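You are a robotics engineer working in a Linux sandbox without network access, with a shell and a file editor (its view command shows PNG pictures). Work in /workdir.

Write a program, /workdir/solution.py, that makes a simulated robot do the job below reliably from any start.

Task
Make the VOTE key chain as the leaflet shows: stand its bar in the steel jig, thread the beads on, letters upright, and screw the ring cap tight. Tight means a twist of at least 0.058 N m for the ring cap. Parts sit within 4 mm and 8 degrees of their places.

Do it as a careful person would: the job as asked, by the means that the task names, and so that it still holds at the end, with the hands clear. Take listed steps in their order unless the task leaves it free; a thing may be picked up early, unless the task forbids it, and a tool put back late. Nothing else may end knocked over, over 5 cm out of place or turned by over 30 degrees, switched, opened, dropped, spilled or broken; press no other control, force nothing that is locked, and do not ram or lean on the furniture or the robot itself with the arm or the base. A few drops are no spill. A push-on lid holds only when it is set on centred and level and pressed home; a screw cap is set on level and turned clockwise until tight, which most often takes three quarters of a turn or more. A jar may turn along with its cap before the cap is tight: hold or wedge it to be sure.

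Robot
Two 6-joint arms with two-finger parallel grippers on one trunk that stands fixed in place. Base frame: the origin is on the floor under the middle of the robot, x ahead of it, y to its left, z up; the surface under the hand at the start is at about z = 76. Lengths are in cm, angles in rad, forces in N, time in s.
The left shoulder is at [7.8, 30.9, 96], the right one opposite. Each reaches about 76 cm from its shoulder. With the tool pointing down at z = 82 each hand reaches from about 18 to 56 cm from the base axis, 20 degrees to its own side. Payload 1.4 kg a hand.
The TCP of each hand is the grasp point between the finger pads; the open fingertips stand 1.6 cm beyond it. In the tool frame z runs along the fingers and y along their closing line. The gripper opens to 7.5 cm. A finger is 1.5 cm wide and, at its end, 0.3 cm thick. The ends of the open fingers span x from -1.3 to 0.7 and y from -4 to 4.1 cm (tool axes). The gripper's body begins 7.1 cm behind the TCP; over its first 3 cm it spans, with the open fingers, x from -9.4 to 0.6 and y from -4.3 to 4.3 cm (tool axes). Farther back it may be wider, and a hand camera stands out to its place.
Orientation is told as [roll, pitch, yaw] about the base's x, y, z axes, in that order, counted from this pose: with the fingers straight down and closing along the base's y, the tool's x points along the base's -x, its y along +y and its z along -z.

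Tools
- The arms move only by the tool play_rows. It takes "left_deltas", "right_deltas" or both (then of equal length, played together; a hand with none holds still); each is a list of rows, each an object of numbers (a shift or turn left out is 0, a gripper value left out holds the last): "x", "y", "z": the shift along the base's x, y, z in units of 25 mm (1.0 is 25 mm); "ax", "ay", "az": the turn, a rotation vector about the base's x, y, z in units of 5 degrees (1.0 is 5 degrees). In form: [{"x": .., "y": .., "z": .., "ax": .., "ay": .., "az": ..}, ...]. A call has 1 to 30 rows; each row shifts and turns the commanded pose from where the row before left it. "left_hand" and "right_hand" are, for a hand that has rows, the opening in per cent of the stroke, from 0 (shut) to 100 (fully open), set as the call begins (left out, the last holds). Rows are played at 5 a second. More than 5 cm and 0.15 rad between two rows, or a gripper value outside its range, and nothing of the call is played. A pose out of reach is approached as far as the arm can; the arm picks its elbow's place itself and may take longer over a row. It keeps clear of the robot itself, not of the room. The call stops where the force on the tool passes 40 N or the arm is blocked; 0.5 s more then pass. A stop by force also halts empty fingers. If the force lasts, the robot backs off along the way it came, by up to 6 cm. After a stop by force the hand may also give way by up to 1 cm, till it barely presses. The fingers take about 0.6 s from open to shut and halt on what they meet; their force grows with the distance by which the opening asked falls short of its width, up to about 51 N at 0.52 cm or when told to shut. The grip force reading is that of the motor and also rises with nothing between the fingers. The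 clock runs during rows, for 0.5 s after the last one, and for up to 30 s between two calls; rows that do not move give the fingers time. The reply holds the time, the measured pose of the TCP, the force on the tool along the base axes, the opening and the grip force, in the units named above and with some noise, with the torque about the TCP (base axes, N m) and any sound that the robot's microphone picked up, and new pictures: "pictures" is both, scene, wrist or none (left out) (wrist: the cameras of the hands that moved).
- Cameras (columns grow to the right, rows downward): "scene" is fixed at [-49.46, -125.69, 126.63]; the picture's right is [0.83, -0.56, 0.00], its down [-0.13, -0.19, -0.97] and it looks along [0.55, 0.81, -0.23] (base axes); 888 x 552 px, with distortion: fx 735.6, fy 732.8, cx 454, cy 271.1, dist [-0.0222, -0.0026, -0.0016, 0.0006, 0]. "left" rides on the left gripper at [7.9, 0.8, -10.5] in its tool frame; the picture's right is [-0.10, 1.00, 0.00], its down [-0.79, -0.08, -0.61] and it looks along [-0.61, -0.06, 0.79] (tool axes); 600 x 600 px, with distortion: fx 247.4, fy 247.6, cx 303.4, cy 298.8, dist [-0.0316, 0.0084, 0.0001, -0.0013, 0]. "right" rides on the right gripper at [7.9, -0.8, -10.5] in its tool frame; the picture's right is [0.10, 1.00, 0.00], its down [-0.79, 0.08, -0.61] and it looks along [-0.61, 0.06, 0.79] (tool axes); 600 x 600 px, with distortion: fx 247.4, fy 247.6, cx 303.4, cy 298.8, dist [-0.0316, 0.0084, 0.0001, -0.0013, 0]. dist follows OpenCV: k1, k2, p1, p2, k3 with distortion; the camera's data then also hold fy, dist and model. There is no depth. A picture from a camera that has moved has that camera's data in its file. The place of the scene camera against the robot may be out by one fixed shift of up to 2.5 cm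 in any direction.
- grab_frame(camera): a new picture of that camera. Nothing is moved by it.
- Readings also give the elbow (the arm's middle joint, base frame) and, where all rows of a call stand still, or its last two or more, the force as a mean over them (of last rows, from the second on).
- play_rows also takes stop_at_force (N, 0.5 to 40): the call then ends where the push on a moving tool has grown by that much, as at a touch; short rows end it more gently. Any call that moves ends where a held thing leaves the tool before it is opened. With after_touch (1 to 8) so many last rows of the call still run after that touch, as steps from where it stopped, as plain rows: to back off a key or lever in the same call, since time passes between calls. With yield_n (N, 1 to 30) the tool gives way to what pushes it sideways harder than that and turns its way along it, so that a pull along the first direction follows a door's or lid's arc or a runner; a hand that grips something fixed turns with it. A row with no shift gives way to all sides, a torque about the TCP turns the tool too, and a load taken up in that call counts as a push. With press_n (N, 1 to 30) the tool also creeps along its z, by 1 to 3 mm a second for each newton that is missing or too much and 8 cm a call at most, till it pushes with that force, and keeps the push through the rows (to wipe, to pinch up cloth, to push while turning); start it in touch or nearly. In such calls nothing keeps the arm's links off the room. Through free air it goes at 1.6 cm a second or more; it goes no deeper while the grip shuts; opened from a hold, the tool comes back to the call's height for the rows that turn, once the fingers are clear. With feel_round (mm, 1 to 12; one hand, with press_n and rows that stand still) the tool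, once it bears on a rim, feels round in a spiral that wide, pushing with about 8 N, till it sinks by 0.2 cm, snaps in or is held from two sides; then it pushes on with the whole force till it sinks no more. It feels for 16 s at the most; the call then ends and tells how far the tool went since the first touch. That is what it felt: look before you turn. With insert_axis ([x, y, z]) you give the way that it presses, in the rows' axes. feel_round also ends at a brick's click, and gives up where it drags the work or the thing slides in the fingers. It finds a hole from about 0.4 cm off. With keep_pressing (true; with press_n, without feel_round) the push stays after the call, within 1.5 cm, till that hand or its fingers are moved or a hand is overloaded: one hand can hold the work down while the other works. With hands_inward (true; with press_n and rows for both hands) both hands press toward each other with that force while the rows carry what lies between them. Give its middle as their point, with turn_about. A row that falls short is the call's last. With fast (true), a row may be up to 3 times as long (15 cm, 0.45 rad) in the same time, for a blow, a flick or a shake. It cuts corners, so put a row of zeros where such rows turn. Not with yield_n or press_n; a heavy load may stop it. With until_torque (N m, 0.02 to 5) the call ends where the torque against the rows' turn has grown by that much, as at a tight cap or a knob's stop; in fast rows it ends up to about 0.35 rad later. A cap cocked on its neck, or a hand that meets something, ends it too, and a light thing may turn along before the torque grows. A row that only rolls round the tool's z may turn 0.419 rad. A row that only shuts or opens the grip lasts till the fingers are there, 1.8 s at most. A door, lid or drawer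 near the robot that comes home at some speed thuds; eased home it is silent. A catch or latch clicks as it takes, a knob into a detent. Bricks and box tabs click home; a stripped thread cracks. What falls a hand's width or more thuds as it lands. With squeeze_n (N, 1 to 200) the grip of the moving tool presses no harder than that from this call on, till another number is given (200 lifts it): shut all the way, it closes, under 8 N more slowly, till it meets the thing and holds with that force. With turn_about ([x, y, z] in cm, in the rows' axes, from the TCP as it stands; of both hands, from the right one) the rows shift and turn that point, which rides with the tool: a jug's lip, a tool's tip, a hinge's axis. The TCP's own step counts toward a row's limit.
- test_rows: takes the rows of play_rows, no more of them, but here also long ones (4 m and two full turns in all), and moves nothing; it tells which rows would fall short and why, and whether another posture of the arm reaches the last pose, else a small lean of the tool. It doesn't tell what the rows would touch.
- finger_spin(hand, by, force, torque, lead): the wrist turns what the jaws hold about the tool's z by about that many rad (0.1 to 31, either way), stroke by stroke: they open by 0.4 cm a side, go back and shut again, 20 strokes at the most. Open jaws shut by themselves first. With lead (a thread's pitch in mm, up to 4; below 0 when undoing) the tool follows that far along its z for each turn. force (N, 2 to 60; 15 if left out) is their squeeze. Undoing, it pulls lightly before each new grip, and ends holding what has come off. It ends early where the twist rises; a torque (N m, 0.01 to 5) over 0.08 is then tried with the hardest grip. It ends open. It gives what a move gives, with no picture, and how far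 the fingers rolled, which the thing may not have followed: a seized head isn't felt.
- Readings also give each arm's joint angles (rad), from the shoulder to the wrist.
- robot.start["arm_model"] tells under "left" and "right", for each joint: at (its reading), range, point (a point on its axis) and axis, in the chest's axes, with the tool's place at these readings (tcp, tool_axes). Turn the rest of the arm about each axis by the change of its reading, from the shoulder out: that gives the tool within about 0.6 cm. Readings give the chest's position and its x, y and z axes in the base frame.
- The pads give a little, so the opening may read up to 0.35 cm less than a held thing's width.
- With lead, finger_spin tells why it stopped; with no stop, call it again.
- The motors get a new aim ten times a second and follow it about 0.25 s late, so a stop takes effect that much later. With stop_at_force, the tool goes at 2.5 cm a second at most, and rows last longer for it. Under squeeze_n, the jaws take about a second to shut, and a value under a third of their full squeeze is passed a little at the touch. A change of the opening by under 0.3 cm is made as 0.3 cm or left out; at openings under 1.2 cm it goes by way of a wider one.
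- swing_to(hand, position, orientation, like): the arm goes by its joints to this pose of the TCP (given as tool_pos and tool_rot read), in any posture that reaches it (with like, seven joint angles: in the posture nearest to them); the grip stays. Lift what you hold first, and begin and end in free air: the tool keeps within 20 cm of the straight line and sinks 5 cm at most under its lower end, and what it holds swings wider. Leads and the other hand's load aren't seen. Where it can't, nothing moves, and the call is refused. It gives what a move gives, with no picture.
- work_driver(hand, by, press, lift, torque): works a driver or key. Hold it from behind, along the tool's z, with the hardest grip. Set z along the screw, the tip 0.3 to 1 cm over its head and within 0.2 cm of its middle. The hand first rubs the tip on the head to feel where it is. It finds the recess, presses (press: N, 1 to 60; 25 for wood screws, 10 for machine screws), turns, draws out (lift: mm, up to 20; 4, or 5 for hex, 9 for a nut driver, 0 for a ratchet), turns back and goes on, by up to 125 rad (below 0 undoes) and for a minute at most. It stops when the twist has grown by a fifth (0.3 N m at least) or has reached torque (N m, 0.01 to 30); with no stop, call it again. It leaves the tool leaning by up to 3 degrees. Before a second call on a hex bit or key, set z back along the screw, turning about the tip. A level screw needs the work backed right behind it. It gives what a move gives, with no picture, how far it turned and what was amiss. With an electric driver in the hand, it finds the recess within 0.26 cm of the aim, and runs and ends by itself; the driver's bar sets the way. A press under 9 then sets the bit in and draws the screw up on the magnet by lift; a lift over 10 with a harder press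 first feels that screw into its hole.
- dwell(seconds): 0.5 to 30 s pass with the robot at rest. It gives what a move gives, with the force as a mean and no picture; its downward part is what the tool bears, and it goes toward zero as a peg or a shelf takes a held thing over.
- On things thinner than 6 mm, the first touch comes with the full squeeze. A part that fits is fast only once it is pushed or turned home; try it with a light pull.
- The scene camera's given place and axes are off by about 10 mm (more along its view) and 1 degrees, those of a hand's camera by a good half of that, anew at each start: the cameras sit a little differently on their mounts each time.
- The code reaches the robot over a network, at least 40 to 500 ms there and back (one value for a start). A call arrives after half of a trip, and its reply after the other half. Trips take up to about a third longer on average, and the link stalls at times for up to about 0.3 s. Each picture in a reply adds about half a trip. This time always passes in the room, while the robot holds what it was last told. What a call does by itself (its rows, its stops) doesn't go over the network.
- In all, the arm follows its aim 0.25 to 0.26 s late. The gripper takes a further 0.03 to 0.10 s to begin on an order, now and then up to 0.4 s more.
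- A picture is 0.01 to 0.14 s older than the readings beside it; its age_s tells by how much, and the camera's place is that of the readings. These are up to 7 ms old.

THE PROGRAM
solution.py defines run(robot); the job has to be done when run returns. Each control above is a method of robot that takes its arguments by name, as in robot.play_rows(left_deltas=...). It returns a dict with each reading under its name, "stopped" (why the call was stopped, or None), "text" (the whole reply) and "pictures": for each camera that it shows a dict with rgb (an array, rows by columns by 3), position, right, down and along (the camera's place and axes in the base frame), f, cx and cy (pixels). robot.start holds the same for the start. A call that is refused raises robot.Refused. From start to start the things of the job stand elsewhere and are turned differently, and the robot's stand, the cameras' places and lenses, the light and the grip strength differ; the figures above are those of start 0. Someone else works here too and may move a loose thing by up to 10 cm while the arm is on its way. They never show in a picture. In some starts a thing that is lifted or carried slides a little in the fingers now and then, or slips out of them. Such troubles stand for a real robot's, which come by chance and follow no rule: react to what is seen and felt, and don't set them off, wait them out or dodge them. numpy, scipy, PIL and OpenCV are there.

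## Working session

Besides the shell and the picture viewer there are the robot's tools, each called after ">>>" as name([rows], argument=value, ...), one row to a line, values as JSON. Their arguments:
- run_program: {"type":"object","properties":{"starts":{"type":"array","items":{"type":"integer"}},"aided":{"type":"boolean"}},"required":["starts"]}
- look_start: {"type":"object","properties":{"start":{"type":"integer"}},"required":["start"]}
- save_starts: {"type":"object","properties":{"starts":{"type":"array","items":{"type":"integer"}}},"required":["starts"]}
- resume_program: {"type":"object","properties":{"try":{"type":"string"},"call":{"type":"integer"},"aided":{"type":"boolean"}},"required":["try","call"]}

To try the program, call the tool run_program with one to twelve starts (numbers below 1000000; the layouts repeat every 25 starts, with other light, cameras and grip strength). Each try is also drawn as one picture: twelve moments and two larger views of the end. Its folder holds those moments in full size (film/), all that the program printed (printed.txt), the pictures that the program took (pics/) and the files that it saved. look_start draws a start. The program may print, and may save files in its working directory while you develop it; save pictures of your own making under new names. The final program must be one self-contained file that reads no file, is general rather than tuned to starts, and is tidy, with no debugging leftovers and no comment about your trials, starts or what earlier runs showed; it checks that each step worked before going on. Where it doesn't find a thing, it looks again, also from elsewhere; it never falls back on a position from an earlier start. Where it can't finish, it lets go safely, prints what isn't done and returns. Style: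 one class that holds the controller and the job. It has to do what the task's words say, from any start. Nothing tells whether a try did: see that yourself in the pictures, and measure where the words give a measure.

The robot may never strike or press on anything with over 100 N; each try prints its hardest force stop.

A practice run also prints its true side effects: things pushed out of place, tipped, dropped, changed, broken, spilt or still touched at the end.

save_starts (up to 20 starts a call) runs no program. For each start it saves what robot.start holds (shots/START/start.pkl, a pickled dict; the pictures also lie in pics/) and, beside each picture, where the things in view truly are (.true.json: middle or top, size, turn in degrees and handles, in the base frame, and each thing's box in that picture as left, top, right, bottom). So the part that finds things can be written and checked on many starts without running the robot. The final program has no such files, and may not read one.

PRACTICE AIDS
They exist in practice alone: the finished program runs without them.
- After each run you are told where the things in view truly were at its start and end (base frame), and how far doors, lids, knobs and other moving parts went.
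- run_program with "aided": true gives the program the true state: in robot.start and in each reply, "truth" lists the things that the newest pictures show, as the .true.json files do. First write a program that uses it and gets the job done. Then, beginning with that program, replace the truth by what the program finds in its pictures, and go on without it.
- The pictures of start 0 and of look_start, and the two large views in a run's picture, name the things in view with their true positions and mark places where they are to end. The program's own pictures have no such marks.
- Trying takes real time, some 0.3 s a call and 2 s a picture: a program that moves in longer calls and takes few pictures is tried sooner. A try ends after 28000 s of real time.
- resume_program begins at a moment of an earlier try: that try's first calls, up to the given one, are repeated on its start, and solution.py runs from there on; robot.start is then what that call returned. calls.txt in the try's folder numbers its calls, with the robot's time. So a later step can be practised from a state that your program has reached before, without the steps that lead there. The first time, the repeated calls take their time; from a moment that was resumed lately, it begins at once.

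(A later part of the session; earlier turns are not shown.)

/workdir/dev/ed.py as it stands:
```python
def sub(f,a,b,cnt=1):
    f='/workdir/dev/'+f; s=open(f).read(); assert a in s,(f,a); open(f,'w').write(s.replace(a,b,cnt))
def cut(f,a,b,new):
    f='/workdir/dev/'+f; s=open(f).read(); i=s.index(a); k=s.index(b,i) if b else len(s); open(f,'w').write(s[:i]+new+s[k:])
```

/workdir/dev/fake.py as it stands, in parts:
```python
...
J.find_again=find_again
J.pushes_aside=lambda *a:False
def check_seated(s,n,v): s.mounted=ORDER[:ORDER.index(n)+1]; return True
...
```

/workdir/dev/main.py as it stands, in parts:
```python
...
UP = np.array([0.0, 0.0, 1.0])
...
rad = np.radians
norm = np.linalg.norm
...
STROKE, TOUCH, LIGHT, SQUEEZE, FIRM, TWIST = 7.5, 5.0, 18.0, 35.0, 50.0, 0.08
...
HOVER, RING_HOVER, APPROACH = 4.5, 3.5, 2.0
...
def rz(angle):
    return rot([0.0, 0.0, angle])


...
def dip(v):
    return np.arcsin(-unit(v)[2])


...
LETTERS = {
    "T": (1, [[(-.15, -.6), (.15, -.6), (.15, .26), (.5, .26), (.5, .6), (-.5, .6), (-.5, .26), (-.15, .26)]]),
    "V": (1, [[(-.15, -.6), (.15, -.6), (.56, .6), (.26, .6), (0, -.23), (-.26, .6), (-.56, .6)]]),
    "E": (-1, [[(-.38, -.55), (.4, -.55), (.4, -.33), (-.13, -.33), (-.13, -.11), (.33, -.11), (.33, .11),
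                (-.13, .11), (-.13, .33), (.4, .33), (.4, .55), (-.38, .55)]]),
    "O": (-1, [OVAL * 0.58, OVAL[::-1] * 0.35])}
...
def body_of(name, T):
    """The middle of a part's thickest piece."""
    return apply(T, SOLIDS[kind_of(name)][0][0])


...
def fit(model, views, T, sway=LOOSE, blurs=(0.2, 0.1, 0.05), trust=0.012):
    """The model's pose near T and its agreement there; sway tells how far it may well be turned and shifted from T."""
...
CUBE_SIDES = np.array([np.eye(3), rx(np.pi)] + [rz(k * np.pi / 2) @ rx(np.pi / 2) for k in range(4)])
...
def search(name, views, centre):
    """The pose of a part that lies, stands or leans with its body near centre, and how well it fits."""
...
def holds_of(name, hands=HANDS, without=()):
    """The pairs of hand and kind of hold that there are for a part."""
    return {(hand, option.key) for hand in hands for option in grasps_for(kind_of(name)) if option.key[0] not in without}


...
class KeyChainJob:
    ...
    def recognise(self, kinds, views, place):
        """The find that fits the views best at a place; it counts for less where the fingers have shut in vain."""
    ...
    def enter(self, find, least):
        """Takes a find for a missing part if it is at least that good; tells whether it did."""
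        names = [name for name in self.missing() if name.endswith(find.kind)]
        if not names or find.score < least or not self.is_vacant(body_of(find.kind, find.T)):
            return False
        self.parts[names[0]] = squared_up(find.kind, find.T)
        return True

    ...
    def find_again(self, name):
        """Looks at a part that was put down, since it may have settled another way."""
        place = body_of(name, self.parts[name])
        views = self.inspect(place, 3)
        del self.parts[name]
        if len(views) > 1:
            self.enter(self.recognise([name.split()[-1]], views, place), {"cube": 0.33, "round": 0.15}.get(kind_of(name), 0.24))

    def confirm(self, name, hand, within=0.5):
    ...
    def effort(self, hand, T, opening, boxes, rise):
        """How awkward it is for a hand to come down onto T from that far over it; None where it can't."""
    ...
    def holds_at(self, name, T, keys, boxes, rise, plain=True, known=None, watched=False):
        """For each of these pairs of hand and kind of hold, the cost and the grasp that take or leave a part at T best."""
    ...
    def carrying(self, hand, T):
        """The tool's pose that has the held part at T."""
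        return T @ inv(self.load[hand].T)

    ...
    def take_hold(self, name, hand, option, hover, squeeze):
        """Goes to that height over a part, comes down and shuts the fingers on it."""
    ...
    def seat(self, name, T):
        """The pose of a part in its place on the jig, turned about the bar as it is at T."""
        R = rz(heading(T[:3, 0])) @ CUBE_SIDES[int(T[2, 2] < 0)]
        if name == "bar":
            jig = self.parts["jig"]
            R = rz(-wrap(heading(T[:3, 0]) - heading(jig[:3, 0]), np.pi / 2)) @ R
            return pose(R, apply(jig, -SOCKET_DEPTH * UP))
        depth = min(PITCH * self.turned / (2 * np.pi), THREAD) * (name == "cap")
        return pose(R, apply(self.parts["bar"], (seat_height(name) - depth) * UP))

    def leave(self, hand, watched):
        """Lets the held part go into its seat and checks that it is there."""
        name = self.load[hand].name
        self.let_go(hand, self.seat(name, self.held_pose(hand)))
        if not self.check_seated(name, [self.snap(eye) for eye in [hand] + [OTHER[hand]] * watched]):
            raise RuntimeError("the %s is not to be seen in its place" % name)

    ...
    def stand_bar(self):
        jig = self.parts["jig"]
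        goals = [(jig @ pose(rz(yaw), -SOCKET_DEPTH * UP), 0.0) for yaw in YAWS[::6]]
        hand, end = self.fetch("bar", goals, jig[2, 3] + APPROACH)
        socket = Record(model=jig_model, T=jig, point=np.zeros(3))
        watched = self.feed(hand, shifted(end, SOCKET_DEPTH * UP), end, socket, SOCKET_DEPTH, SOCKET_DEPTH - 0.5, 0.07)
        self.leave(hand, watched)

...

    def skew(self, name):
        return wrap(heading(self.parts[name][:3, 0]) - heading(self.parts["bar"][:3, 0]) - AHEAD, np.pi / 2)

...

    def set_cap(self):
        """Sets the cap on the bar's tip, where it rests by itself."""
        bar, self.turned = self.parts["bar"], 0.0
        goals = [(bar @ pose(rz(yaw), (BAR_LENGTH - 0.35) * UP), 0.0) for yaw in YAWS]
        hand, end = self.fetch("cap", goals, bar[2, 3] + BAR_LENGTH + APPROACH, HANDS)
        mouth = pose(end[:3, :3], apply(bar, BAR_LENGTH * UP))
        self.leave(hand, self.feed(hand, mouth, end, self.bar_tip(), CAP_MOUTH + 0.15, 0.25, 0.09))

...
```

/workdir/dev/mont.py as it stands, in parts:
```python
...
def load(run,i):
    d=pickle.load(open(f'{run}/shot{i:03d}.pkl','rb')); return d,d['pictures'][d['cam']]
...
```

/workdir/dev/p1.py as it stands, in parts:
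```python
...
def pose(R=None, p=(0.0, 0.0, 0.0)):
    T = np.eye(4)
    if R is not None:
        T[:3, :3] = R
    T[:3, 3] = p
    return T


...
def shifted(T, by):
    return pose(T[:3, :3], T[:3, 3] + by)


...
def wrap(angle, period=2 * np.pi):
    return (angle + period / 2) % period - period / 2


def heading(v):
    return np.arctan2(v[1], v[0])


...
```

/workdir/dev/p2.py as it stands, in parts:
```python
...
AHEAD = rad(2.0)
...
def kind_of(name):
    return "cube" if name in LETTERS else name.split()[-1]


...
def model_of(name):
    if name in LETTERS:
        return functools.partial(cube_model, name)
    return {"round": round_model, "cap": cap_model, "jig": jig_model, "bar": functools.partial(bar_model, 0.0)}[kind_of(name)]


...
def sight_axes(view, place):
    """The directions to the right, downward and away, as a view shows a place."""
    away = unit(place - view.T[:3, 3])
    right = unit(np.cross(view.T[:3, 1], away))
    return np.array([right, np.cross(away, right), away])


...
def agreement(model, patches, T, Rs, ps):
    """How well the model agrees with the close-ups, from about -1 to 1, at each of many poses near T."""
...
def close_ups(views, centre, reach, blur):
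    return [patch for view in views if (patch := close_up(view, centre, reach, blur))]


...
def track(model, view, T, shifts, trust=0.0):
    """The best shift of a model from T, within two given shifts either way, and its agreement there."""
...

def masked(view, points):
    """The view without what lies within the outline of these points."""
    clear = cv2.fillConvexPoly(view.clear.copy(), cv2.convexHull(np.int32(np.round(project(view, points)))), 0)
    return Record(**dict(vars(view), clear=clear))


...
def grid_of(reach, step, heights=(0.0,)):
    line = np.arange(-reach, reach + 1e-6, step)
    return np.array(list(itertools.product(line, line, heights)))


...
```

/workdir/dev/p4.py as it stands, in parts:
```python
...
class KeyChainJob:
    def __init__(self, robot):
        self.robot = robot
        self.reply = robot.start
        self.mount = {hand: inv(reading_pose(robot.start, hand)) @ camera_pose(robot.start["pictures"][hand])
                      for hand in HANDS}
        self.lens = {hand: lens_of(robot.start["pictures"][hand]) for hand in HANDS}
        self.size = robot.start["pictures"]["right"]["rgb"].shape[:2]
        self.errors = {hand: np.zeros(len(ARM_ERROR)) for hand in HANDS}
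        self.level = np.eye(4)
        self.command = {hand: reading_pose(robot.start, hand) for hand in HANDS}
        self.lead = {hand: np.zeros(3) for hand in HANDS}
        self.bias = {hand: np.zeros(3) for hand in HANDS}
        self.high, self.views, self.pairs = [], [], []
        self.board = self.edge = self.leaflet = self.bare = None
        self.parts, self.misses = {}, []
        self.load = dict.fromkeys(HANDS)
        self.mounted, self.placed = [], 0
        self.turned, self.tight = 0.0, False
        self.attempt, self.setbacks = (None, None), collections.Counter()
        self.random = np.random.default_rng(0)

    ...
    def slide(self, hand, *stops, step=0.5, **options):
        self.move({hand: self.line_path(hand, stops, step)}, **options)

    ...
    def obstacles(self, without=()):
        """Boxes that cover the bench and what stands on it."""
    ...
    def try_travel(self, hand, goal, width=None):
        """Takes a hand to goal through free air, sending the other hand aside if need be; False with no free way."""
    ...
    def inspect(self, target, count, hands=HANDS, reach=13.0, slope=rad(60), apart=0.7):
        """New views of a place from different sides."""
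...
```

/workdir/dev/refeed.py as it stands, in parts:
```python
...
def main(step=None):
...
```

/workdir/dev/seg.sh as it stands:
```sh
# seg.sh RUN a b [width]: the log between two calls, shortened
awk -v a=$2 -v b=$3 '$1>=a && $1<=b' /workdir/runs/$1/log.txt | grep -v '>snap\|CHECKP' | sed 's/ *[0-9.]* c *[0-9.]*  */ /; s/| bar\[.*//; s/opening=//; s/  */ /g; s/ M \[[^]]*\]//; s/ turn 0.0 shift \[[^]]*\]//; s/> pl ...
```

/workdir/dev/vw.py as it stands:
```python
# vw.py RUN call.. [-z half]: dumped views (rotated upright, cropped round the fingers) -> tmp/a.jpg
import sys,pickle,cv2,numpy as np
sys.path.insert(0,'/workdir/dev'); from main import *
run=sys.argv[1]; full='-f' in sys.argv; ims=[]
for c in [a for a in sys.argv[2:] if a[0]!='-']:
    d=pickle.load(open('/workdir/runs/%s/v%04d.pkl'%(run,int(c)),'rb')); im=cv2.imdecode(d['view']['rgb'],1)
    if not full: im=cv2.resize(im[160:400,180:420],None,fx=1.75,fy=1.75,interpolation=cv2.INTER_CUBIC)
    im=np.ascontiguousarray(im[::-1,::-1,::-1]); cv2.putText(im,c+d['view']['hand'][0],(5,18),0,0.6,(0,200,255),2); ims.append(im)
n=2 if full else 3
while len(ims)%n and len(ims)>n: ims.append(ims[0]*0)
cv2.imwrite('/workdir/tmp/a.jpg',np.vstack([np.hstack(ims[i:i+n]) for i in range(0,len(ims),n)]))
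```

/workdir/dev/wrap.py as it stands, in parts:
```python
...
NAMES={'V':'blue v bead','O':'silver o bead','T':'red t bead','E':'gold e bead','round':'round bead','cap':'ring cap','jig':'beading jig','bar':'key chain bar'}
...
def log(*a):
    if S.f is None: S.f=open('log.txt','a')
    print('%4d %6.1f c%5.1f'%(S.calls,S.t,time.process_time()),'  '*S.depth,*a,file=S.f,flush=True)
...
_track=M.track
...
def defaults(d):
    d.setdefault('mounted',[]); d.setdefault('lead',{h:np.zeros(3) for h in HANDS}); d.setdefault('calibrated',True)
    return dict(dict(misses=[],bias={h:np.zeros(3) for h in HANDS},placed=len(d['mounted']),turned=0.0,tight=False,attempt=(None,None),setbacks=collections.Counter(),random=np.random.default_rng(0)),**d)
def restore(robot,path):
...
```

View /workdir/runs/032_start4/film.png

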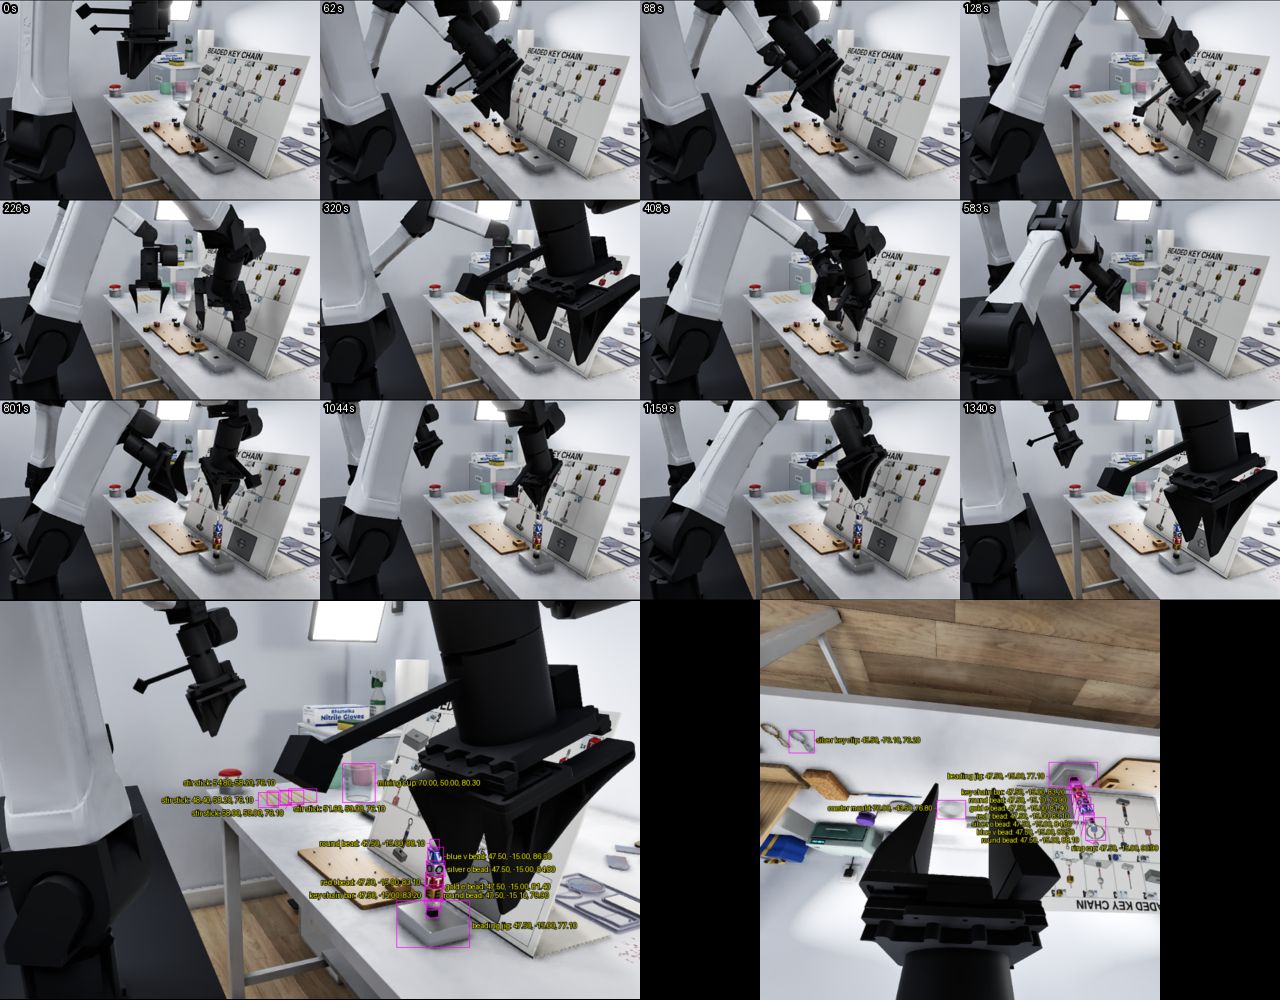

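```bash
cd /workdir; bash dev/seg.sh 032_start4 60 144 150 | grep -v '= identify' | head -60; bash dev/seg.sh 032_start5 128 141 190
```

```text
 64 = close_views list21
 64 take_in list21 list9
 64 map_bench
 64 identify list35 ([48.01 -3.98 78.3 ]) 0.30 (bar)
 64 recognise (bar) list6 [48.01 -3.98 78.3 ]
 64 = recognise {kind=bar place=[48.01 -3.98 78.3 ] score=0.52}
 64 look_for () (list14,list35)
 64 identify list35 () 0.42
 64 identify list35 list21 0.42
 64 recognise (round,O,cap,E) list6 [39.3 0.43 76.8 ]
 64 = recognise {kind=round place=[39.3 0.43 76.8 ] score=0.50}
 64 recognise (round,O,cap,E) list6 [43.9 -7.97 76.8 ]
 64 = recognise {kind=round place=[43.9 -7.97 76.8 ] score=0.64}
 64 recognise (O,cap,E) list6 [48.9 -0.17 77.6 ]
 64 = recognise {kind=cap place=[48.9 -0.17 77.6 ] score=0.50}
 64 recognise (E) list6 [38.5 14.43 76.8 ]
 64 = recognise {kind=E place=[38.5 14.43 76.8 ] score=0.58}
 64 recognise (V) list6 [51.7 19.23 77.6 ]
 64 = recognise {kind=V place=[51.7 19.23 77.6 ] score=0.61}
 64 recognise (O) list6 [41.3 17.23 76.8 ]
 64 = recognise {kind=O place=[41.3 17.23 76.8 ] score=0.19}
 64 recognise (T) list6 [43.1 15.43 77.6 ]
 64 = recognise {kind=T place=[43.1 15.43 77.6 ] score=0.64}
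 64 recognise (O) list6 [41.5 -5.77 76.8 ]
 64 = recognise {kind=O place=[41.5 -5.77 76.8 ] score=0.15}
 64 recognise (O) list6 [48.7 -5.97 76.8 ]
 64 = recognise {kind=O place=[48.7 -5.97 76.8 ] score=0.19}
 64 recognise (O) list6 [43.5 17.43 76.8 ]
 64 = recognise {kind=O place=[43.5 17.43 76.8 ] score=0.19}
 64 recognise (O) list6 [39.5 12.63 76.8 ]
 64 = recognise {kind=O place=[39.5 12.63 76.8 ] score=0.12}
 64 recognise (O) list6 [51.7 -4.37 76.8 ]
 64 = recognise {kind=O place=[51.7 -4.37 76.8 ] score=0.14}
 64 recognise (O) list6 [ 46.5 -15.17 79. ]
 64 = recognise {kind=O place=[ 46.5 -15.17 79. ] score=0.15}
 64 identify list35 list7 0.42
 64 recognise (O) list6 [50.9 18.03 77.6 ]
 64 = recognise {kind=O place=[50.9 18.03 77.6 ] score=0.29}
 64 recognise (O) list6 [51.7 10.83 76.8 ]
 64 = recognise {kind=O place=[51.7 10.83 76.8 ] score=0.21}
 64 recognise (O) list6 [51.7 12.23 76.8 ]
 64 = recognise {kind=O place=[51.7 12.23 76.8 ] score=0.20}
 70 identify ({hand=left},{hand=left},{hand=left}) ([50.9 18.03 77.6 ]) 0.35
 70 recognise (O) ({hand=left},{hand=left},{hand=left}) [50.9 18.03 77.6 ]
 70 = recognise {kind=O place=[50.9 18.03 77.6 ] score=0.28}
 76 identify ({hand=left},{hand=left},{hand=left}) ([51.7 10.83 76.8 ]) 0.35
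 76 recognise (O) ({hand=left},{hand=left},{hand=left}) [51.7 10.83 76.8 ]
 76 = recognise {kind=O place=[51.7 10.83 76.8 ] score=0.11}
 82 identify ({hand=left},{hand=left},{hand=left}) ([51.7 12.23 76.8 ]) 0.35
 82 recognise (O) ({hand=left},{hand=left},{hand=left}) [51.7 12.23 76.8 ]
 82 = recognise {kind=O place=[51.7 12.23 76.8 ] score=0.13}
 88 identify ({hand=left},{hand=left},{hand=left}) ([41.3 17.23 76.8 ]) 0.35
 88 recognise (O) ({hand=left},{hand=left},{hand=left}) [41.3 17.23 76.8 ]
 88 = recognise {kind=O place=[41.3 17.23 76.8 ] score=0.15}
 94 identify ({hand=left},{hand=left},{hand=left}) ([43.5 17.43 76.8 ]) 0.35
 94 recognise (O) ({hand=left},{hand=left},{hand=left}) [43.5 17.43 76.8 ]
 94 = recognise {kind=O place=[43.5 17.43 76.8 ] score=0.19}
 100 identify ({hand=right},{hand=right},{hand=right}) ([48.7 -5.97 76.8 ]) 0.35
 100 recognise (O) ({hand=right},{hand=right},{hand=right}) [48.7 -5.97 76.8 ]
 100 = recognise {kind=O place=[48.7 -5.97 76.8 ] score=0.16}
 128 fit ov32 cube_model('E',) l s=0.43 rda [-0.26 0.32 -0. ]
 128 = see_load {hand=left}
 128 truth E[51.9 19.7 79.5] y32.0 t0 err[-0.3 0.6 1.1] dyaw0 tilt0 
 128 put_down left [[ 38. -10. 76.85] z[-0. 0. 1.]]
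 128 park right
 129 r 11 p [ 29.77 -42.96 96.75] tr [ 1 -2 0] F [ 0.4 0.8 -2.4] w 2.7 0.1 
 130 l 15 p [ 37.29 -12.04 81.97] tr [ 2 -2 -2] F [-0.4 2.3 0.4] w 1.65 30.2 
 131 l 3 p [ 37.41 -12.04 80.62] tr [ 1 -2 -3] F [-1.1 0.4 1.5] w 1.65 29.3 
 131 see_load left False
 132 fit ov33 cube_model('E',) l s=0.45 rda [ 0.06 0.32 -0. ]
 132 = see_load {hand=left}
 132 truth E[ 38.4 -11. 78.6] y-47.0 t0 err[ 0.3 -0. 0.8] dyaw1 tilt0 
 133 l 7 p [ 37.52 -12.27 78.92] tr [ 0 -1 -3] F [-0.5 0.7 1.2] w 1.65 29.5 
 133 let_go left [[ 38. -10. 76.85] z[-0. 0. 1.]]
 134 l 1 {'left_hand': 34.67} p [ 37.5 -12.34 78.9 ] tr [ 0 0 -3] F [-0.6 1.6 1.5] w 2.67 0.0 
 134 withdraw left
 135 l 9 p [ 37.62 -12.4 82.63] tr [-1 0 1] F [-0.3 -1.3 -1.7] w 2.67 0.1 
 135 find_again E
 136 l 4 p [ 38.12 -14.63 85.42] tr [ 1 -3 0] F [ 3.5 -2.6 -1.3] w 2.67 0.0 
 138 l 10 p [ 40.25 -13.61 85.23] tr [ 0 2 -3] F [-1.5 5.7 -0.1] w 2.67 0.0 
 140 l 22 p [ 35.92 -13.85 85.08] tr [-1 1 -1] F [ 0. -0.9 2.4] w 2.67 0.1 
 141 recognise (E) ({hand=left},{hand=left},{hand=left}) [ 38. -10. 76.85]
 141 = recognise {kind=E place=[ 38. -10. 76.85] score=0.33}
 141 !! RuntimeError('the E is not to be found') @ thread>fetch
 141 recover
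 141 survey
 141 scan
```

```bash
cd /workdir; grep -a TRUTH runs/03[02]_start*/log.txt | python3 -c "
import sys,re,collections
seen={}
for l in sys.stdin:
    run=l.split('/')[1]
    for m in re.finditer(r'\| ([VOTE])\[[^|]*dyaw(-?\d+)',l):
        seen.setdefault((run,m.group(1)),int(m.group(2)))
print(collections.Counter(seen.values()))
"; grep -a 'TRUTH' runs/032_start4/log.txt | sed -n '9,10p' | sed 's/.*| V/V/'
```

```text
Counter({-1: 6, 3: 6, 5: 6, 2: 5, 0: 4, -4: 3, 1: 3, 4: 3, 6: 3, -5: 2, -2: 2, -3: 2, 7: 2, 8: 1})
V[ 47.5 -15.   86.5] y178.0 t0 err[-0.1 -0.   0.5] dyaw3 tilt0
V[ 47.5 -15.   86.5] y178.0 t0 err[-0.1 -0.   0.5] dyaw3 tilt0
```

```bash
cd /workdir; python3 - <<'E'
import re,glob
for f in sorted(glob.glob('runs/03[02]_start*/log.txt')):
    L=open(f,errors='ignore').read().split('\n'); out=[]
    for i,l in enumerate(L):
        m=re.search(r'square_up ([VOTE])',l)
        if m:
            n=m.group(1); d0=re.search(r'\| %s\[[^|]*dyaw(-?\d+)'%n,L[i-1]+L[i-2])
            k=i+1
            while 'TRUTH' not in L[k] and '!!' not in L[k]: k+=1
            d1=re.search(r'\| %s\[[^|]*dyaw(-?\d+)'%n,L[k])
            seg=' '.join(L[i:k]); out.append('%s@%s %s%s%s'%(n,l.split()[0],d0 and d0.group(1),'->'+str(d1 and d1.group(1)) if 'check_seated' in seg else '','*' if 'take_hold' in seg else ''))
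    print(f[5:-8],' | '.join(out))
E
bash dev/seg.sh 032_start4 100 144 150 | grep -v '= identify' | grep -v '^ *[0-9]* recognise' | tail -22; ./py dev/vw.py 032_start5 137 139 141
```

```text
030_start0 E@146 -1 | T@171 -4->-5 | O@202 1 | V@229 4->-5*
030_start10 E@147 -1 | T@194 3 | O@242 4 | V@290 5->2
030_start12 E@165 1 | T@194 -5 | O@223 -0 | V@248 8->-5
030_start13 E@245 -2->-0 | T@279 6->-1 | O@335 1 | V@363 -3
030_start16 E@152 0 | T@177 6->3 | O@210 5->1 | V@239 2
030_start18 E@144 5 | T@246 3 | O@271 5->5 | V@303 2
032_start11 E@145 2 | T@194 6->-2 | O@237 -2->-1 | V@269 0
032_start14 E@135 -0->-4* | T@209 2 | O@235 7->-3 | V@267 3
032_start4 E@227 -4 | T@256 5->-1 | O@288 3 | V@317 3
032_start5 E@237 3->-1 | T@266 -1 | O@313 -3 | V@340 -1
032_start7 E@148 -5->2 | T@211 -1 | O@236 -4 | V@267 -1
032_start9 E@136 5->-2 | T@173 4->1 | O@233 2 | V@258 7->-2
 100 identify ({hand=right},{hand=right},{hand=right}) ([48.7 -5.97 76.8 ]) 0.35
 100 = recognise {kind=O place=[48.7 -5.97 76.8 ] score=0.16}
 100 = look_for list16
 116 park right
 133 park left
 144 look_for () (list21)
 144 identify list21 () 0.42
 144 identify list21 list13 0.42
 144 = recognise {kind=O place=[41.5 17.43 76.8 ] score=0.16}
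 144 = recognise {kind=O place=[49.5 13.03 77.6 ] score=0.49}
 144 = look_for ({kind=O place=[41.5 17.43 76.8 ] score=0.16})
 144 ERR mm jig [0 0 0] bar [0 0 0] first round [0 0 0] last round [0 0 1] cap [0 0 0] E [0 0 1] V [0 1 1] T [0 0 1] O [0 0 0]
 144 stand_bar
 144 fetch bar list4 80.20
 144 plan bar list4 80.20 set
 144 = plan {key=(right,(shaft,28,2)) grasp={key=(shaft,28,2) 2.00 cost=0.00} to=[[ 46.84 -15.19 76.8 ] z[ 0. -0. 1.]] final=True}
 144 pick bar right {key=(shaft,28,2) 2.00 cost=0.00}
 144 take_hold bar right {key=(shaft,28,2) 2.00 cost=0.00} 8.00 35.00
```

View /workdir/tmp/a.jpg

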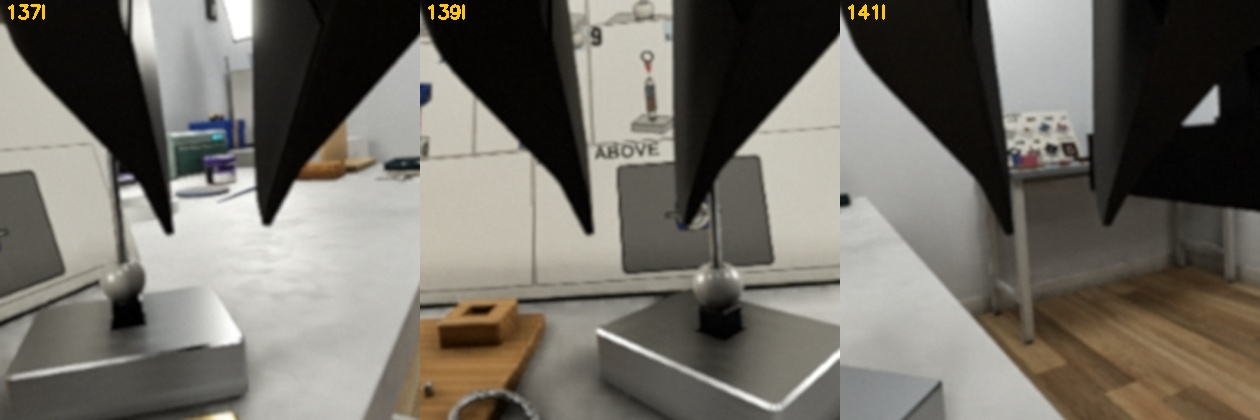

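```bash
cd /workdir/dev; cat > yawtest.py <<'E'
from wrap import *
import re,os
def getv(run,c):
    d=pickle.load(open('/workdir/runs/%s/v%04d.pkl'%(run,c),'rb')); v=Record(**d['view']); v.rgb=cv2.imdecode(v.rgb,1); v.clear=cv2.imdecode(v.clear,0); return v,d
def cases():
    for f in sorted(glob.glob('/workdir/runs/03[02-9]_start*/log.txt')):
        run=f.split('/')[-2]; L=open(f,errors='ignore').read().split('\n')
        for i,l in enumerate(L):
            m=re.search(r'check_seated ([VOTE]) \((.*)\)',l)
            if m:
                c=int(l.split()[0])
                if m.group(2).count('hand')==2: cs=[c-1,c]
                elif not m.group(2):
                    cs=[]; k=i+1
                    while '>' in L[k] or 'park' in L[k]:
                        if '>snap' in L[k]: cs.append(int(L[k].split()[0]))
                        k+=1
                else: continue
                if len(cs)>1: yield run,m.group(1),cs
def yaw_scores(model,view,T,turns):
    right,down,_=sight_axes(view,T[:3,3]); sh=np.array([right,down])
    s,_=_track(model,view,T,0.35*sh); T=shifted(T,s)
    patches=close_ups([view],T[:3,3],2.4,0.05); g=grid_of(0.1,0.025)[:,:2]@sh
    out=[]
    for a in turns:
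        R=T[:3,:3]@rz(a); out.append(agreement(model,patches,pose(R,T[:3,3]),np.broadcast_to(R,(len(g),3,3)),T[:3,3]+g).max())
    return np.array(out)
from wrap import _track
if __name__=='__main__':
  res=[]
  for run,n,cs in cases():
    vs=[getv(run,c) for c in cs]; d=vs[-1][1]; views=[v for v,_ in vs]
    ts=[t for _,dd in vs for t in dd['truth'] if t['name']==NAMES[n]]; tj=[t for _,dd in vs for t in dd['truth'] if t['name']==NAMES['jig']]
    if not ts or not tj: continue
    true=wrap(rad(ts[-1]['yaw']-tj[-1]['yaw']),np.pi/2); jig=d['parts']['jig']; T=d['parts'][n]
    T=pose(rz(heading(jig[:3,0])+true)@CUBE_SIDES[int(T[2,2]<0)],T[:3,3])
    turns=rad(np.arange(-12,13,1.0)); S_=[yaw_scores(model_of(n),v,T,turns) for v in views]
    e=[np.degrees(turns[s.argmax()]) for s in S_]; tot=np.degrees(turns[np.sum(S_,0).argmax()])
    info=['%s%+.0f s%.2f dip%.0f a%.0f d%.0f'%(v.hand[0],x,s.max(),np.degrees(dip(T[:3,3]-v.T[:3,3])),np.degrees(wrap(heading(T[:3,3]-v.T[:3,3])-heading(T[:3,0]),np.pi/2)),norm(T[:3,3]-v.T[:3,3])) for v,x,s in zip(views,e,S_)]
    print(run[4:],n,len(cs),'%+.0f'%tot,' | '.join(info),flush=True); res.append((len(cs),tot))
  for k in(2,3): print(k,np.std([t for c,t in res if c==k]).round(1),np.mean([t for c,t in res if c==k]).round(1))
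E
../py yawtest.py > ../tmp/yaw.txt; tail -42 ../tmp/yaw.txt | sed 's/start//'
```

```text
16 V 2 +1 r+1 s0.59 dip19 a6 d18 | l-10 s0.51 dip25 a-24 d25
18 E 2 +1 r+0 s0.39 dip17 a6 d19 | l+3 s0.49 dip35 a-26 d28
18 T 2 +2 r+2 s0.67 dip14 a4 d19 | l+4 s0.62 dip32 a-25 d27
18 O 2 +2 r+2 s0.54 dip17 a3 d18 | l+1 s0.59 dip29 a-28 d26
18 O 3 -1 r+5 s0.67 dip28 a5 d14 | l+0 s0.63 dip29 a-28 d14 | r-2 s0.72 dip27 a34 d14
18 V 2 -1 r-2 s0.68 dip10 a3 d19 | l+4 s0.60 dip26 a-28 d25
11 E 2 -3 r-4 s0.55 dip27 a3 d18 | l-3 s0.53 dip34 a-28 d28
11 T 2 -2 r-2 s0.56 dip21 a4 d18 | l+0 s0.67 dip31 a-41 d27
11 T 3 +1 l-1 s0.71 dip29 a-41 d17 | l+2 s0.70 dip28 a-25 d18 | r+2 s0.63 dip29 a27 d18
11 O 2 +1 r+1 s0.58 dip17 a7 d18 | l+3 s0.65 dip28 a-25 d27
11 O 3 +0 r-1 s0.62 dip28 a29 d14 | r+0 s0.67 dip29 a14 d14 | r-1 s0.62 dip40 a29 d14
11 V 2 +0 r+0 s0.65 dip28 a4 d18 | l+3 s0.58 dip22 a-26 d33
14 E 2 -2 r-2 s0.57 dip22 a-16 d17 | l+1 s0.55 dip35 a43 d28
14 E 3 +1 l-1 s0.56 dip29 a31 d14 | l+1 s0.58 dip27 a14 d14 | r+4 s0.49 dip17 a-3 d18
14 T 2 +0 r+0 s0.57 dip28 a3 d17 | l-2 s0.54 dip28 a-28 d35
14 O 2 +0 r-2 s0.61 dip-1 a2 d17 | l+0 s0.68 dip28 a-42 d26
14 O 3 +1 r+1 s0.68 dip28 a-0 d14 | l+0 s0.64 dip29 a-40 d14 | l+1 s0.55 dip28 a19 d14
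14 V 2 +2 r+2 s0.61 dip17 a1 d17 | l+2 s0.64 dip13 a-28 d25
4 E 2 -4 r-4 s0.48 dip14 a3 d18 | l+0 s0.60 dip35 a-37 d28
4 T 2 -2 r-5 s0.58 dip17 a1 d17 | l+0 s0.67 dip32 a-38 d27
4 T 3 +0 l-1 s0.68 dip30 a-36 d14 | l+2 s0.61 dip27 a-7 d14 | r+0 s0.69 dip41 a-30 d14
4 O 2 +0 r-4 s0.62 dip20 a3 d17 | l+2 s0.69 dip28 a-36 d27
4 V 2 +2 r-3 s0.58 dip20 a7 d18 | l+1 s0.62 dip25 a-32 d26
5 E 2 +1 r+0 s0.52 dip22 a3 d19 | l+1 s0.48 dip35 a-38 d28
5 E 3 +0 l-1 s0.48 dip29 a-38 d17 | l-3 s0.55 dip29 a38 d18 | r+0 s0.53 dip53 a35 d14
5 T 2 -1 r-1 s0.61 dip15 a3 d19 | l+0 s0.60 dip31 a-38 d27
5 O 2 -4 r+3 s0.58 dip27 a4 d19 | l-4 s0.46 dip28 a-24 d26
5 V 2 +0 r-1 s0.62 dip21 a5 d19 | l-8 s0.45 dip25 a-22 d26
7 E 2 -1 r-1 s0.56 dip26 a2 d16 | l-4 s0.41 dip35 a-33 d28
7 E 3 -1 l+1 s0.56 dip29 a-34 d14 | l-1 s0.46 dip30 a-19 d14 | r+0 s0.57 dip30 a-38 d18
7 T 2 +3 r+3 s0.63 dip11 a4 d15 | l+2 s0.51 dip32 a-31 d27
7 O 2 -3 r+6 s0.55 dip18 a-1 d16 | l-3 s0.62 dip29 a-35 d26
7 V 2 +0 r+0 s0.72 dip3 a3 d15 | l+0 s0.53 dip25 a-34 d25
9 E 2 -3 r-3 s0.39 dip18 a4 d19 | l-2 s0.54 dip35 a-33 d28
9 E 3 +0 l-1 s0.56 dip29 a-33 d14 | l+4 s0.60 dip29 a15 d14 | l+0 s0.57 dip27 a14 d14
9 T 2 -5 r-5 s0.55 dip23 a2 d19 | l+0 s0.62 dip32 a-34 d27
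9 T 3 -1 l+1 s0.62 dip29 a-35 d14 | r-3 s0.61 dip40 a35 d14 | r-2 s0.67 dip40 a36 d14
9 O 2 -1 r+4 s0.55 dip28 a2 d19 | l+0 s0.61 dip18 a-35 d25
9 V 2 +3 r+3 s0.59 dip23 a3 d19 | l+0 s0.63 dip25 a-34 d26
9 V 3 -2 l+0 s0.66 dip30 a-34 d14 | r-1 s0.67 dip28 a35 d14 | r+5 s0.62 dip28 a21 d14
2 2.4 -0.3
3 1.7 0.4
```

```bash
cd /workdir/dev; cat > again.py <<'E'
from yawtest import *
import main
main.fit=__import__('wrap')._fit; main.track=_track
def cases():
    for f in sorted(glob.glob('/workdir/runs/03[02-9]_start*/log.txt')):
        run=f.split('/')[-2]; L=open(f,errors='ignore').read().split('\n')
        for i,l in enumerate(L):
            m=re.search(r'  find_again (.*)',l)
            if m:
                cs=[]; k=i+1
                while '>' in L[k] or 'park' in L[k]:
                    if '>snap' in L[k]: cs.append(int(L[k].split()[0]))
                    k+=1
                if len(cs)>1: yield run,m.group(1),cs
def aligned(model,views,T):
    out=[]
    for v in views:
        s,_=_track(model,v,T,0.4*sight_axes(v,T[:3,3])[:2]); out.append(Record(**dict(vars(v),T=shifted(v.T,-s)))); out[-1].s=s
    return out
for run,n,cs in cases():
    vs=[getv(run,c) for c in cs]; d=vs[-1][1]; views=[v for v,_ in vs]; kind=n.split()[-1]
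    place=body_of(n,d['parts'][n]); T,s=search(kind,views,place); model=model_of(kind)
    al=aligned(model,views,T); T2,s2=search(kind,al,body_of(n,T))
    ts=[t for t in d['truth'] if t['name']==NAMES[kind]]; t=min(ts,key=lambda t:norm(np.array(t['centre'])-place)) if ts else {}
    def alt(vv,T):
        if kind not in LETTERS: return 0
        return sorted(main.fit(model,vv,pose(T[:3,:3]@R,T[:3,3]),blurs=(0.1,0.05))[1] for R in CUBE_SIDES[1:])[-1-(kind=='O')]
    dy=lambda T:np.degrees(wrap(heading(max(T[:3,:3].T,key=lambda a:-abs(a[2])))-heading(d['G'][:3,0])-rad(t.get('yaw',0)),np.pi/2))
    tl=lambda T:np.degrees(np.arccos(np.abs(T[2,:3]).max() if kind in LETTERS else T[2,2]))
    print(run[4:],n,'s%.2f alt%.2f tilt%.0f dy%.0f'%(s,alt(views,T),tl(T),dy(T)),'-> s%.2f alt%.2f tilt%.0f dy%.0f'%(s2,alt(al,T2),tl(T2),dy(T2)),'true t',t.get('tilt'),'shifts',[round(10*norm(v.s),1) for v in al],flush=True)
E
../py again.py
```

```text
Traceback (most recent call last):
  File "/workdir/dev/again.py", line 3, in <module>
    main.fit=__import__('wrap')._fit; main.track=_track
                                                 ^^^^^^
NameError: name '_track' is not defined. Did you mean: 'track'?
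```

```bash
cd /workdir/dev; sed -i 's/^import main$/import main; from wrap import _track/' again.py; ../py again.py
```

```text
start10 T s0.58 alt0.48 tilt1 dy-4 -> s0.63 alt0.50 tilt0 dy-3 true t 0 shifts [np.float64(0.3), np.float64(0.3), np.float64(0.2)]
start10 O s0.41 alt0.29 tilt4 dy1 -> s0.51 alt0.32 tilt3 dy1 true t 0 shifts [np.float64(1.1), np.float64(0.1), np.float64(0.3)]
start10 V s0.44 alt0.29 tilt4 dy5 -> s0.61 alt0.39 tilt1 dy2 true t 0 shifts [np.float64(1.3), np.float64(0.7), np.float64(0.2)]
start12 E s0.53 alt0.44 tilt1 dy-1 -> s0.58 alt0.48 tilt0 dy0 true t 90 shifts [np.float64(0.7), np.float64(0.1), np.float64(0.3)]
start13 first round s0.48 alt0.00 tilt11 dy-11 -> s0.54 alt0.00 tilt6 dy45 true t 0 shifts [np.float64(1.5), np.float64(0.1), np.float64(0.2)]
start13 O s0.51 alt0.34 tilt2 dy-20 -> s0.55 alt0.35 tilt1 dy-19 true t 90 shifts [np.float64(0.4), np.float64(0.1), np.float64(0.3)]
start13 cap s0.45 alt0.00 tilt99 dy1 -> s0.45 alt0.00 tilt99 dy1 true t 98 shifts [np.float64(0.2), np.float64(0.4), np.float64(0.2)]
start16 cap s0.47 alt0.00 tilt100 dy-0 -> s0.48 alt0.00 tilt101 dy-2 true t 99 shifts [np.float64(0.6), np.float64(0.0), np.float64(0.1)]
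start18 last round s0.38 alt0.00 tilt9 dy-18 -> s0.46 alt0.00 tilt2 dy-13 true t 0 shifts [np.float64(0.5), np.float64(0.8), np.float64(0.6)]
start18 cap s0.40 alt0.00 tilt100 dy2 -> s0.43 alt0.00 tilt100 dy2 true t 98 shifts [np.float64(0.1), np.float64(1.2), np.float64(0.2)]
start11 T s0.58 alt0.42 tilt1 dy1 -> s0.70 alt0.50 tilt1 dy0 true t 0 shifts [np.float64(0.6), np.float64(0.4), np.float64(0.2)]
start14 T s0.56 alt0.44 tilt3 dy-4 -> s0.66 alt0.49 tilt1 dy-2 true t 0 shifts [np.float64(0.6), np.float64(0.4), np.float64(0.1)]
start5 E s0.33 alt0.29 tilt5 dy-1 -> s0.51 alt0.44 tilt0 dy2 true t 0 shifts [np.float64(2.1), np.float64(0.4), np.float64(0.3)]
start5 O s0.52 alt0.28 tilt2 dy-2 -> s0.53 alt0.29 tilt2 dy-1 true t 0 shifts [np.float64(0.1), np.float64(0.1), np.float64(0.2)]
start7 T s0.55 alt0.42 tilt3 dy-0 -> s0.63 alt0.47 tilt2 dy-1 true t 90 shifts [np.float64(0.3), np.float64(0.4), np.float64(0.2)]
start9 O s0.47 alt0.27 tilt3 dy-2 -> s0.52 alt0.29 tilt2 dy-1 true t 0 shifts [np.float64(0.2), np.float64(0.3), np.float64(0.4)]
```

```bash
cd /workdir/dev; cat > yawtest2.py <<'E'
from yawtest import *
import main; from wrap import _track,_fit
def aligned(model,views,T):
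    return [Record(**dict(vars(v),T=shifted(v.T,-_track(model,v,T,0.4*sight_axes(v,T[:3,3])[:2])[0]))) for v in views]
res=[]
for run,n,cs in cases():
    if len(cs)<3: continue
    vs=[getv(run,c) for c in cs]; d=vs[-1][1]; views=[v for v,_ in vs]
    ts=[t for _,dd in vs for t in dd['truth'] if t['name']==NAMES[n]]; tj=[t for _,dd in vs for t in dd['truth'] if t['name']==NAMES['jig']]
    if not ts or not tj: continue
    true=wrap(rad(ts[-1]['yaw']-tj[-1]['yaw']),np.pi/2); jig=d['parts']['jig']; T=d['parts'][n]; model=model_of(n); row=[]
    for e0 in(-7,7):
        T0=pose(rz(heading(jig[:3,0])+true+rad(e0))@CUBE_SIDES[int(T[2,2]<0)],T[:3,3]); T1=T0
        for k in range(2):
            T1,s=_fit(model,aligned(model,views,T1),T1,sway=(0.0,0.0,0.2,0.05,0.05,0.05),blurs=(0.1,0.05))
            row.append(np.degrees(wrap(heading(T1[:3,0])-heading(T0[:3,0])))+e0)
    res.append(row); print(run,n,np.round(row,1),'%.2f'%s)
print(np.mean(res,0),np.std(res,0))
E
../py yawtest2.py | tail -8
```

```text
032_start14 O [-3.4 -1.8  2.5 -0.7] 0.60
032_start4 T [-3.5 -1.5  2.8  0.2] 0.66
032_start5 E [-1.6 -1.2  0.3 -1.1] 0.53
032_start7 E [-2.4  0.4  1.7  0.8] 0.53
032_start9 E [-3.4 -3.3  3.8  1.6] 0.56
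032_start9 T [-3.3 -1.9  0.6 -0.6] 0.64
032_start9 V [-3.3 -2.   3.4  0.1] 0.62
[-3.33 -1.72  2.27  0.67] [0.82 1.34 1.21 1.43]
```

```bash
cd /workdir/dev; cat replay.py | head -40; cat > ../tmp/e15.py <<'E'
from ed import *
sub('p2.py','''def masked(view, points):''','''def aligned(model, views, T):
    """The views, each shifted by the little that makes it show a model just at T."""
    shifts = [track(model, view, T, 0.4 * sight_axes(view, T[:3, 3])[:2])[0] for view in views]
    return [Record(**dict(vars(view), T=shifted(view.T, -shift))) for view, shift in zip(views, shifts)]


def turn_seen(model, views, T):
    """By how much a bead is turned from T about the vertical, by views that may each be placed a little off."""
    turns = rad(np.arange(-16, 17))
    scores = -0.001 * np.abs(turns)
    for patch in close_ups(aligned(model, views, T), T[:3, 3], 2.4, 0.05):
        places = T[:3, 3] + grid_of(0.1, 0.025)[:, :2] @ patch.axes[:2]
        for k, turn in enumerate(turns):
            R = rz(turn) @ T[:3, :3]
            scores[k] += agreement(model, [patch], pose(R, T[:3, 3]), np.tile(R, (len(places), 1, 1)), places).max()
    return turns[scores.argmax()]


def masked(view, points):''')
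sub('p5.py','''        place = body_of(name, self.parts[name])
        views = self.inspect(place, 3)
        del self.parts[name]
        if len(views) > 1:
            self.enter(self.recognise([name.split()[-1]], views, place), {"cube": 0.33, "round": 0.15}.get(kind_of(name), 0.24))
''','''        place, kind = body_of(name, self.parts[name]), name.split()[-1]
        views = self.inspect(place, 3)
        del self.parts[name]
        if len(views) > 1:
            T = search(kind, views, place)[0]
            find = self.recognise([kind], aligned(model_of(name), views, T), body_of(name, T))
            self.enter(find, {"cube": 0.35, "round": 0.18}.get(kind_of(name), 0.26))
''')
cut('p7.py','''    def skew(self, name):''','''    def set_cap(self):''','''    def turn_cube(self, name, by):
        """Turns the topmost cube about the bar; False where the hand can't get at it."""
        T, boxes = self.parts[name], self.obstacles([name])
        turned = pose(rz(by) @ T[:3, :3], T[:3, 3])
        holds = self.holds_at(name, T, holds_of(name, ["right"]), boxes, HOVER)
        for _, option in sorted(holds.values(), key=lambda hold: hold[0])[:4]:
            if (self.effort("right", turned @ option.T, option.opening, boxes, HOVER) is not None
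                    and self.try_travel("right", shifted(T @ option.T, HOVER * UP), option.opening)):
                self.take_hold(name, "right", option, HOVER, SQUEEZE)
                self.mounted, self.load["right"].seated = self.mounted[:-1], True
                self.slide("right", self.carrying("right", shifted(turned, 0.1 * UP)))
                self.leave("right", False)
                return True
        return False

    def square_up(self, name):
        """Turns the topmost cube square with the jig, for as long as new views show it askew."""
        while self.looks_left[name]:
            self.looks_left[name] -= 1
            T = self.parts[name]
            turn = turn_seen(model_of(name), self.inspect(T[:3, 3], 3, slope=rad(50), apart=1.0), T)
            self.parts[name] = pose(rz(turn) @ T[:3, :3], T[:3, 3])
            skew = wrap(heading(T[:3, 0]) + turn - heading(self.parts["jig"][:3, 0]) - AHEAD, np.pi / 2)
            if abs(skew) < rad(3.4) or not self.turn_cube(name, -skew):
                self.looks_left[name] = 0

''')
sub('p7.py','''            if name == "bar":
                self.stand_bar()''','''            if self.mounted and self.mounted[-1] in LETTERS:
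                self.square_up(self.mounted[-1])
            if name == "bar":
                self.stand_bar()''')
sub('p7.py','''            if name in LETTERS:
                self.square_up(name)
''','')
sub('p4.py','''        self.mounted, self.placed = [], 0
''','''        self.mounted, self.placed, self.looks_left = [], 0, dict.fromkeys(LETTERS, 4)
''')
sub('wrap.py',"dict(misses=[],","dict(misses=[],looks_left=dict.fromkeys(LETTERS,4),")
sub('fake.py',"J.pushes_aside=","M.turn_seen=lambda m,v,T:(OUT.append('fewviews') if len(v)<3 else None) or 0.0\nJ.pushes_aside=")
E
PYTHONPATH=/workdir/dev python3 ../tmp/e15.py; bash build.sh; grep -n "def square_up" -B3 -A14 main.py | head -30
```

```text
# rebuilds a run's first survey from its pictures (cached in tmp/map_RUN.pkl) and loads its dumped views
from offplan import *
import json,wrap as W
def pic(run,name):
    f='/workdir/runs/%s/pics/%s'%(run,name); d=json.load(open(f+'.json')); d['rgb']=cv2.imread(f+'.png')[:,:,::-1].copy(); return d
def rebuild(run):
    c='/workdir/tmp/map_%s.pkl'%run
    if os.path.exists(c):
        j=KeyChainJob.__new__(KeyChainJob); vars(j).update(pickle.load(open(c,'rb'))); return j
    ck=glob.glob('/workdir/runs/%s/ck_survey0_*.pkl'%run)[0]; j=load(ck); n=int(ck.split('_')[-1][:-4]); old=j.board; G=j.G
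    views=[]
    for f in sorted(glob.glob('/workdir/runs/%s/pics/*.json'%run)):
        name=os.path.basename(f)[:-5]; k,h=name.split('_')[:2]
        if 0<int(k)<=n+1 and h in HANDS:
            p=pic(run,name); q=joints_for(camera_pose(p)@inv(j.mount[h]),h)
            views.append(Record(hand=h,rgb=p['rgb'],lens=j.lens[h],q=q,mount=j.mount[h],T=j.tool_at(h,q)@j.eye(h),clear=hand_mask(j.lens[h],j.eye(h),7.5,j.size)))
    j.high,j.views,j.pairs=views[:14],[],[]
    j.take_in(views,(4,3,2,1.5,1,0.7,0.5,0.5))
    D=old@inv(j.board); j.level=D@j.level; j.shift_views(D); j.board=old
    pickle.dump(vars(j),open(c,'wb')); return j
def dumps(run):
    for f in sorted(glob.glob('/workdir/runs/%s/v0*.pkl'%run)):
        d=pickle.load(open(f,'rb')); v=Record(**d['view']); v.rgb=cv2.imdecode(v.rgb,1); v.clear=cv2.imdecode(v.clear,0); d['view']=v; d['call']=int(f[-8:-4]); yield Record(**d)
def truth_of(d,name,T):
    ts=[t for t in d.truth if t['name']==NAMES[name.split()[-1]]]
    return min(ts,key=lambda t:norm(mid(name,T)-apply(d.G,t['centre'])),default=None)
def views_between(run,j,a,b,widths=(7.5,)):
    views=[]; calls=[int(l.split()[0]) for l in open('/workdir/runs/%s/calls.txt'%run) if 'grab_frame' in l]
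    fs=[f for f in sorted(glob.glob('/workdir/runs/%s/pics/*.json'%run),key=lambda f:int(os.path.basename(f).split('_')[0])) if not os.path.basename(f).startswith('000')]
    for k,f in zip(calls[-len(fs):],fs):
        name=os.path.basename(f)[:-5]; h=name.split('_')[1]
        if a<k<=b and h in HANDS:
            p=pic(run,name); q=joints_for(camera_pose(p)@inv(j.mount[h]),h); j.bias[h]=np.zeros(3)
            m=np.minimum.reduce([hand_mask(j.lens[h],j.eye(h),w,j.size) for w in widths])
            views.append(Record(hand=h,rgb=p['rgb'],lens=j.lens[h],q=q,mount=j.mount[h],T=j.tool_at(h,q)@j.eye(h),clear=m))
    return views
def last_ck(run,call):
    return max((f for f in glob.glob('/workdir/runs/%s/ck_*.pkl'%run) if int(f.split('_')[-1][:-4])<=call),key=lambda f:int(f.split('_')[-1][:-4]))
def sheet(views,model,T,half,c=None,out='/workdir/tmp/a.jpg',n=220):
    ims=[draw(v,model,T,half,n,c) for v in views]
1895-                return True
1896-        return False
1897-
1898:    def square_up(self, name):
1899-        """Turns the topmost cube square with the jig, for as long as new views show it askew."""
1900-        while self.looks_left[name]:
1901-            self.looks_left[name] -= 1
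1902-            T = self.parts[name]
1903-            turn = turn_seen(model_of(name), self.inspect(T[:3, 3], 3, slope=rad(50), apart=1.0), T)
1904-            self.parts[name] = pose(rz(turn) @ T[:3, :3], T[:3, 3])
1905-            skew = wrap(heading(T[:3, 0]) + turn - heading(self.parts["jig"][:3, 0]) - AHEAD, np.pi / 2)
1906-            if abs(skew) < rad(3.4) or not self.turn_cube(name, -skew):
1907-                self.looks_left[name] = 0
1908-
1909-    def set_cap(self):
1910-        """Sets the cap on the bar's tip, where it rests by itself."""
1911-        bar, self.turned = self.parts["bar"], 0.0
1912-        goals = [(bar @ pose(rz(yaw), (BAR_LENGTH - 0.35) * UP), 0.0) for yaw in YAWS]
```

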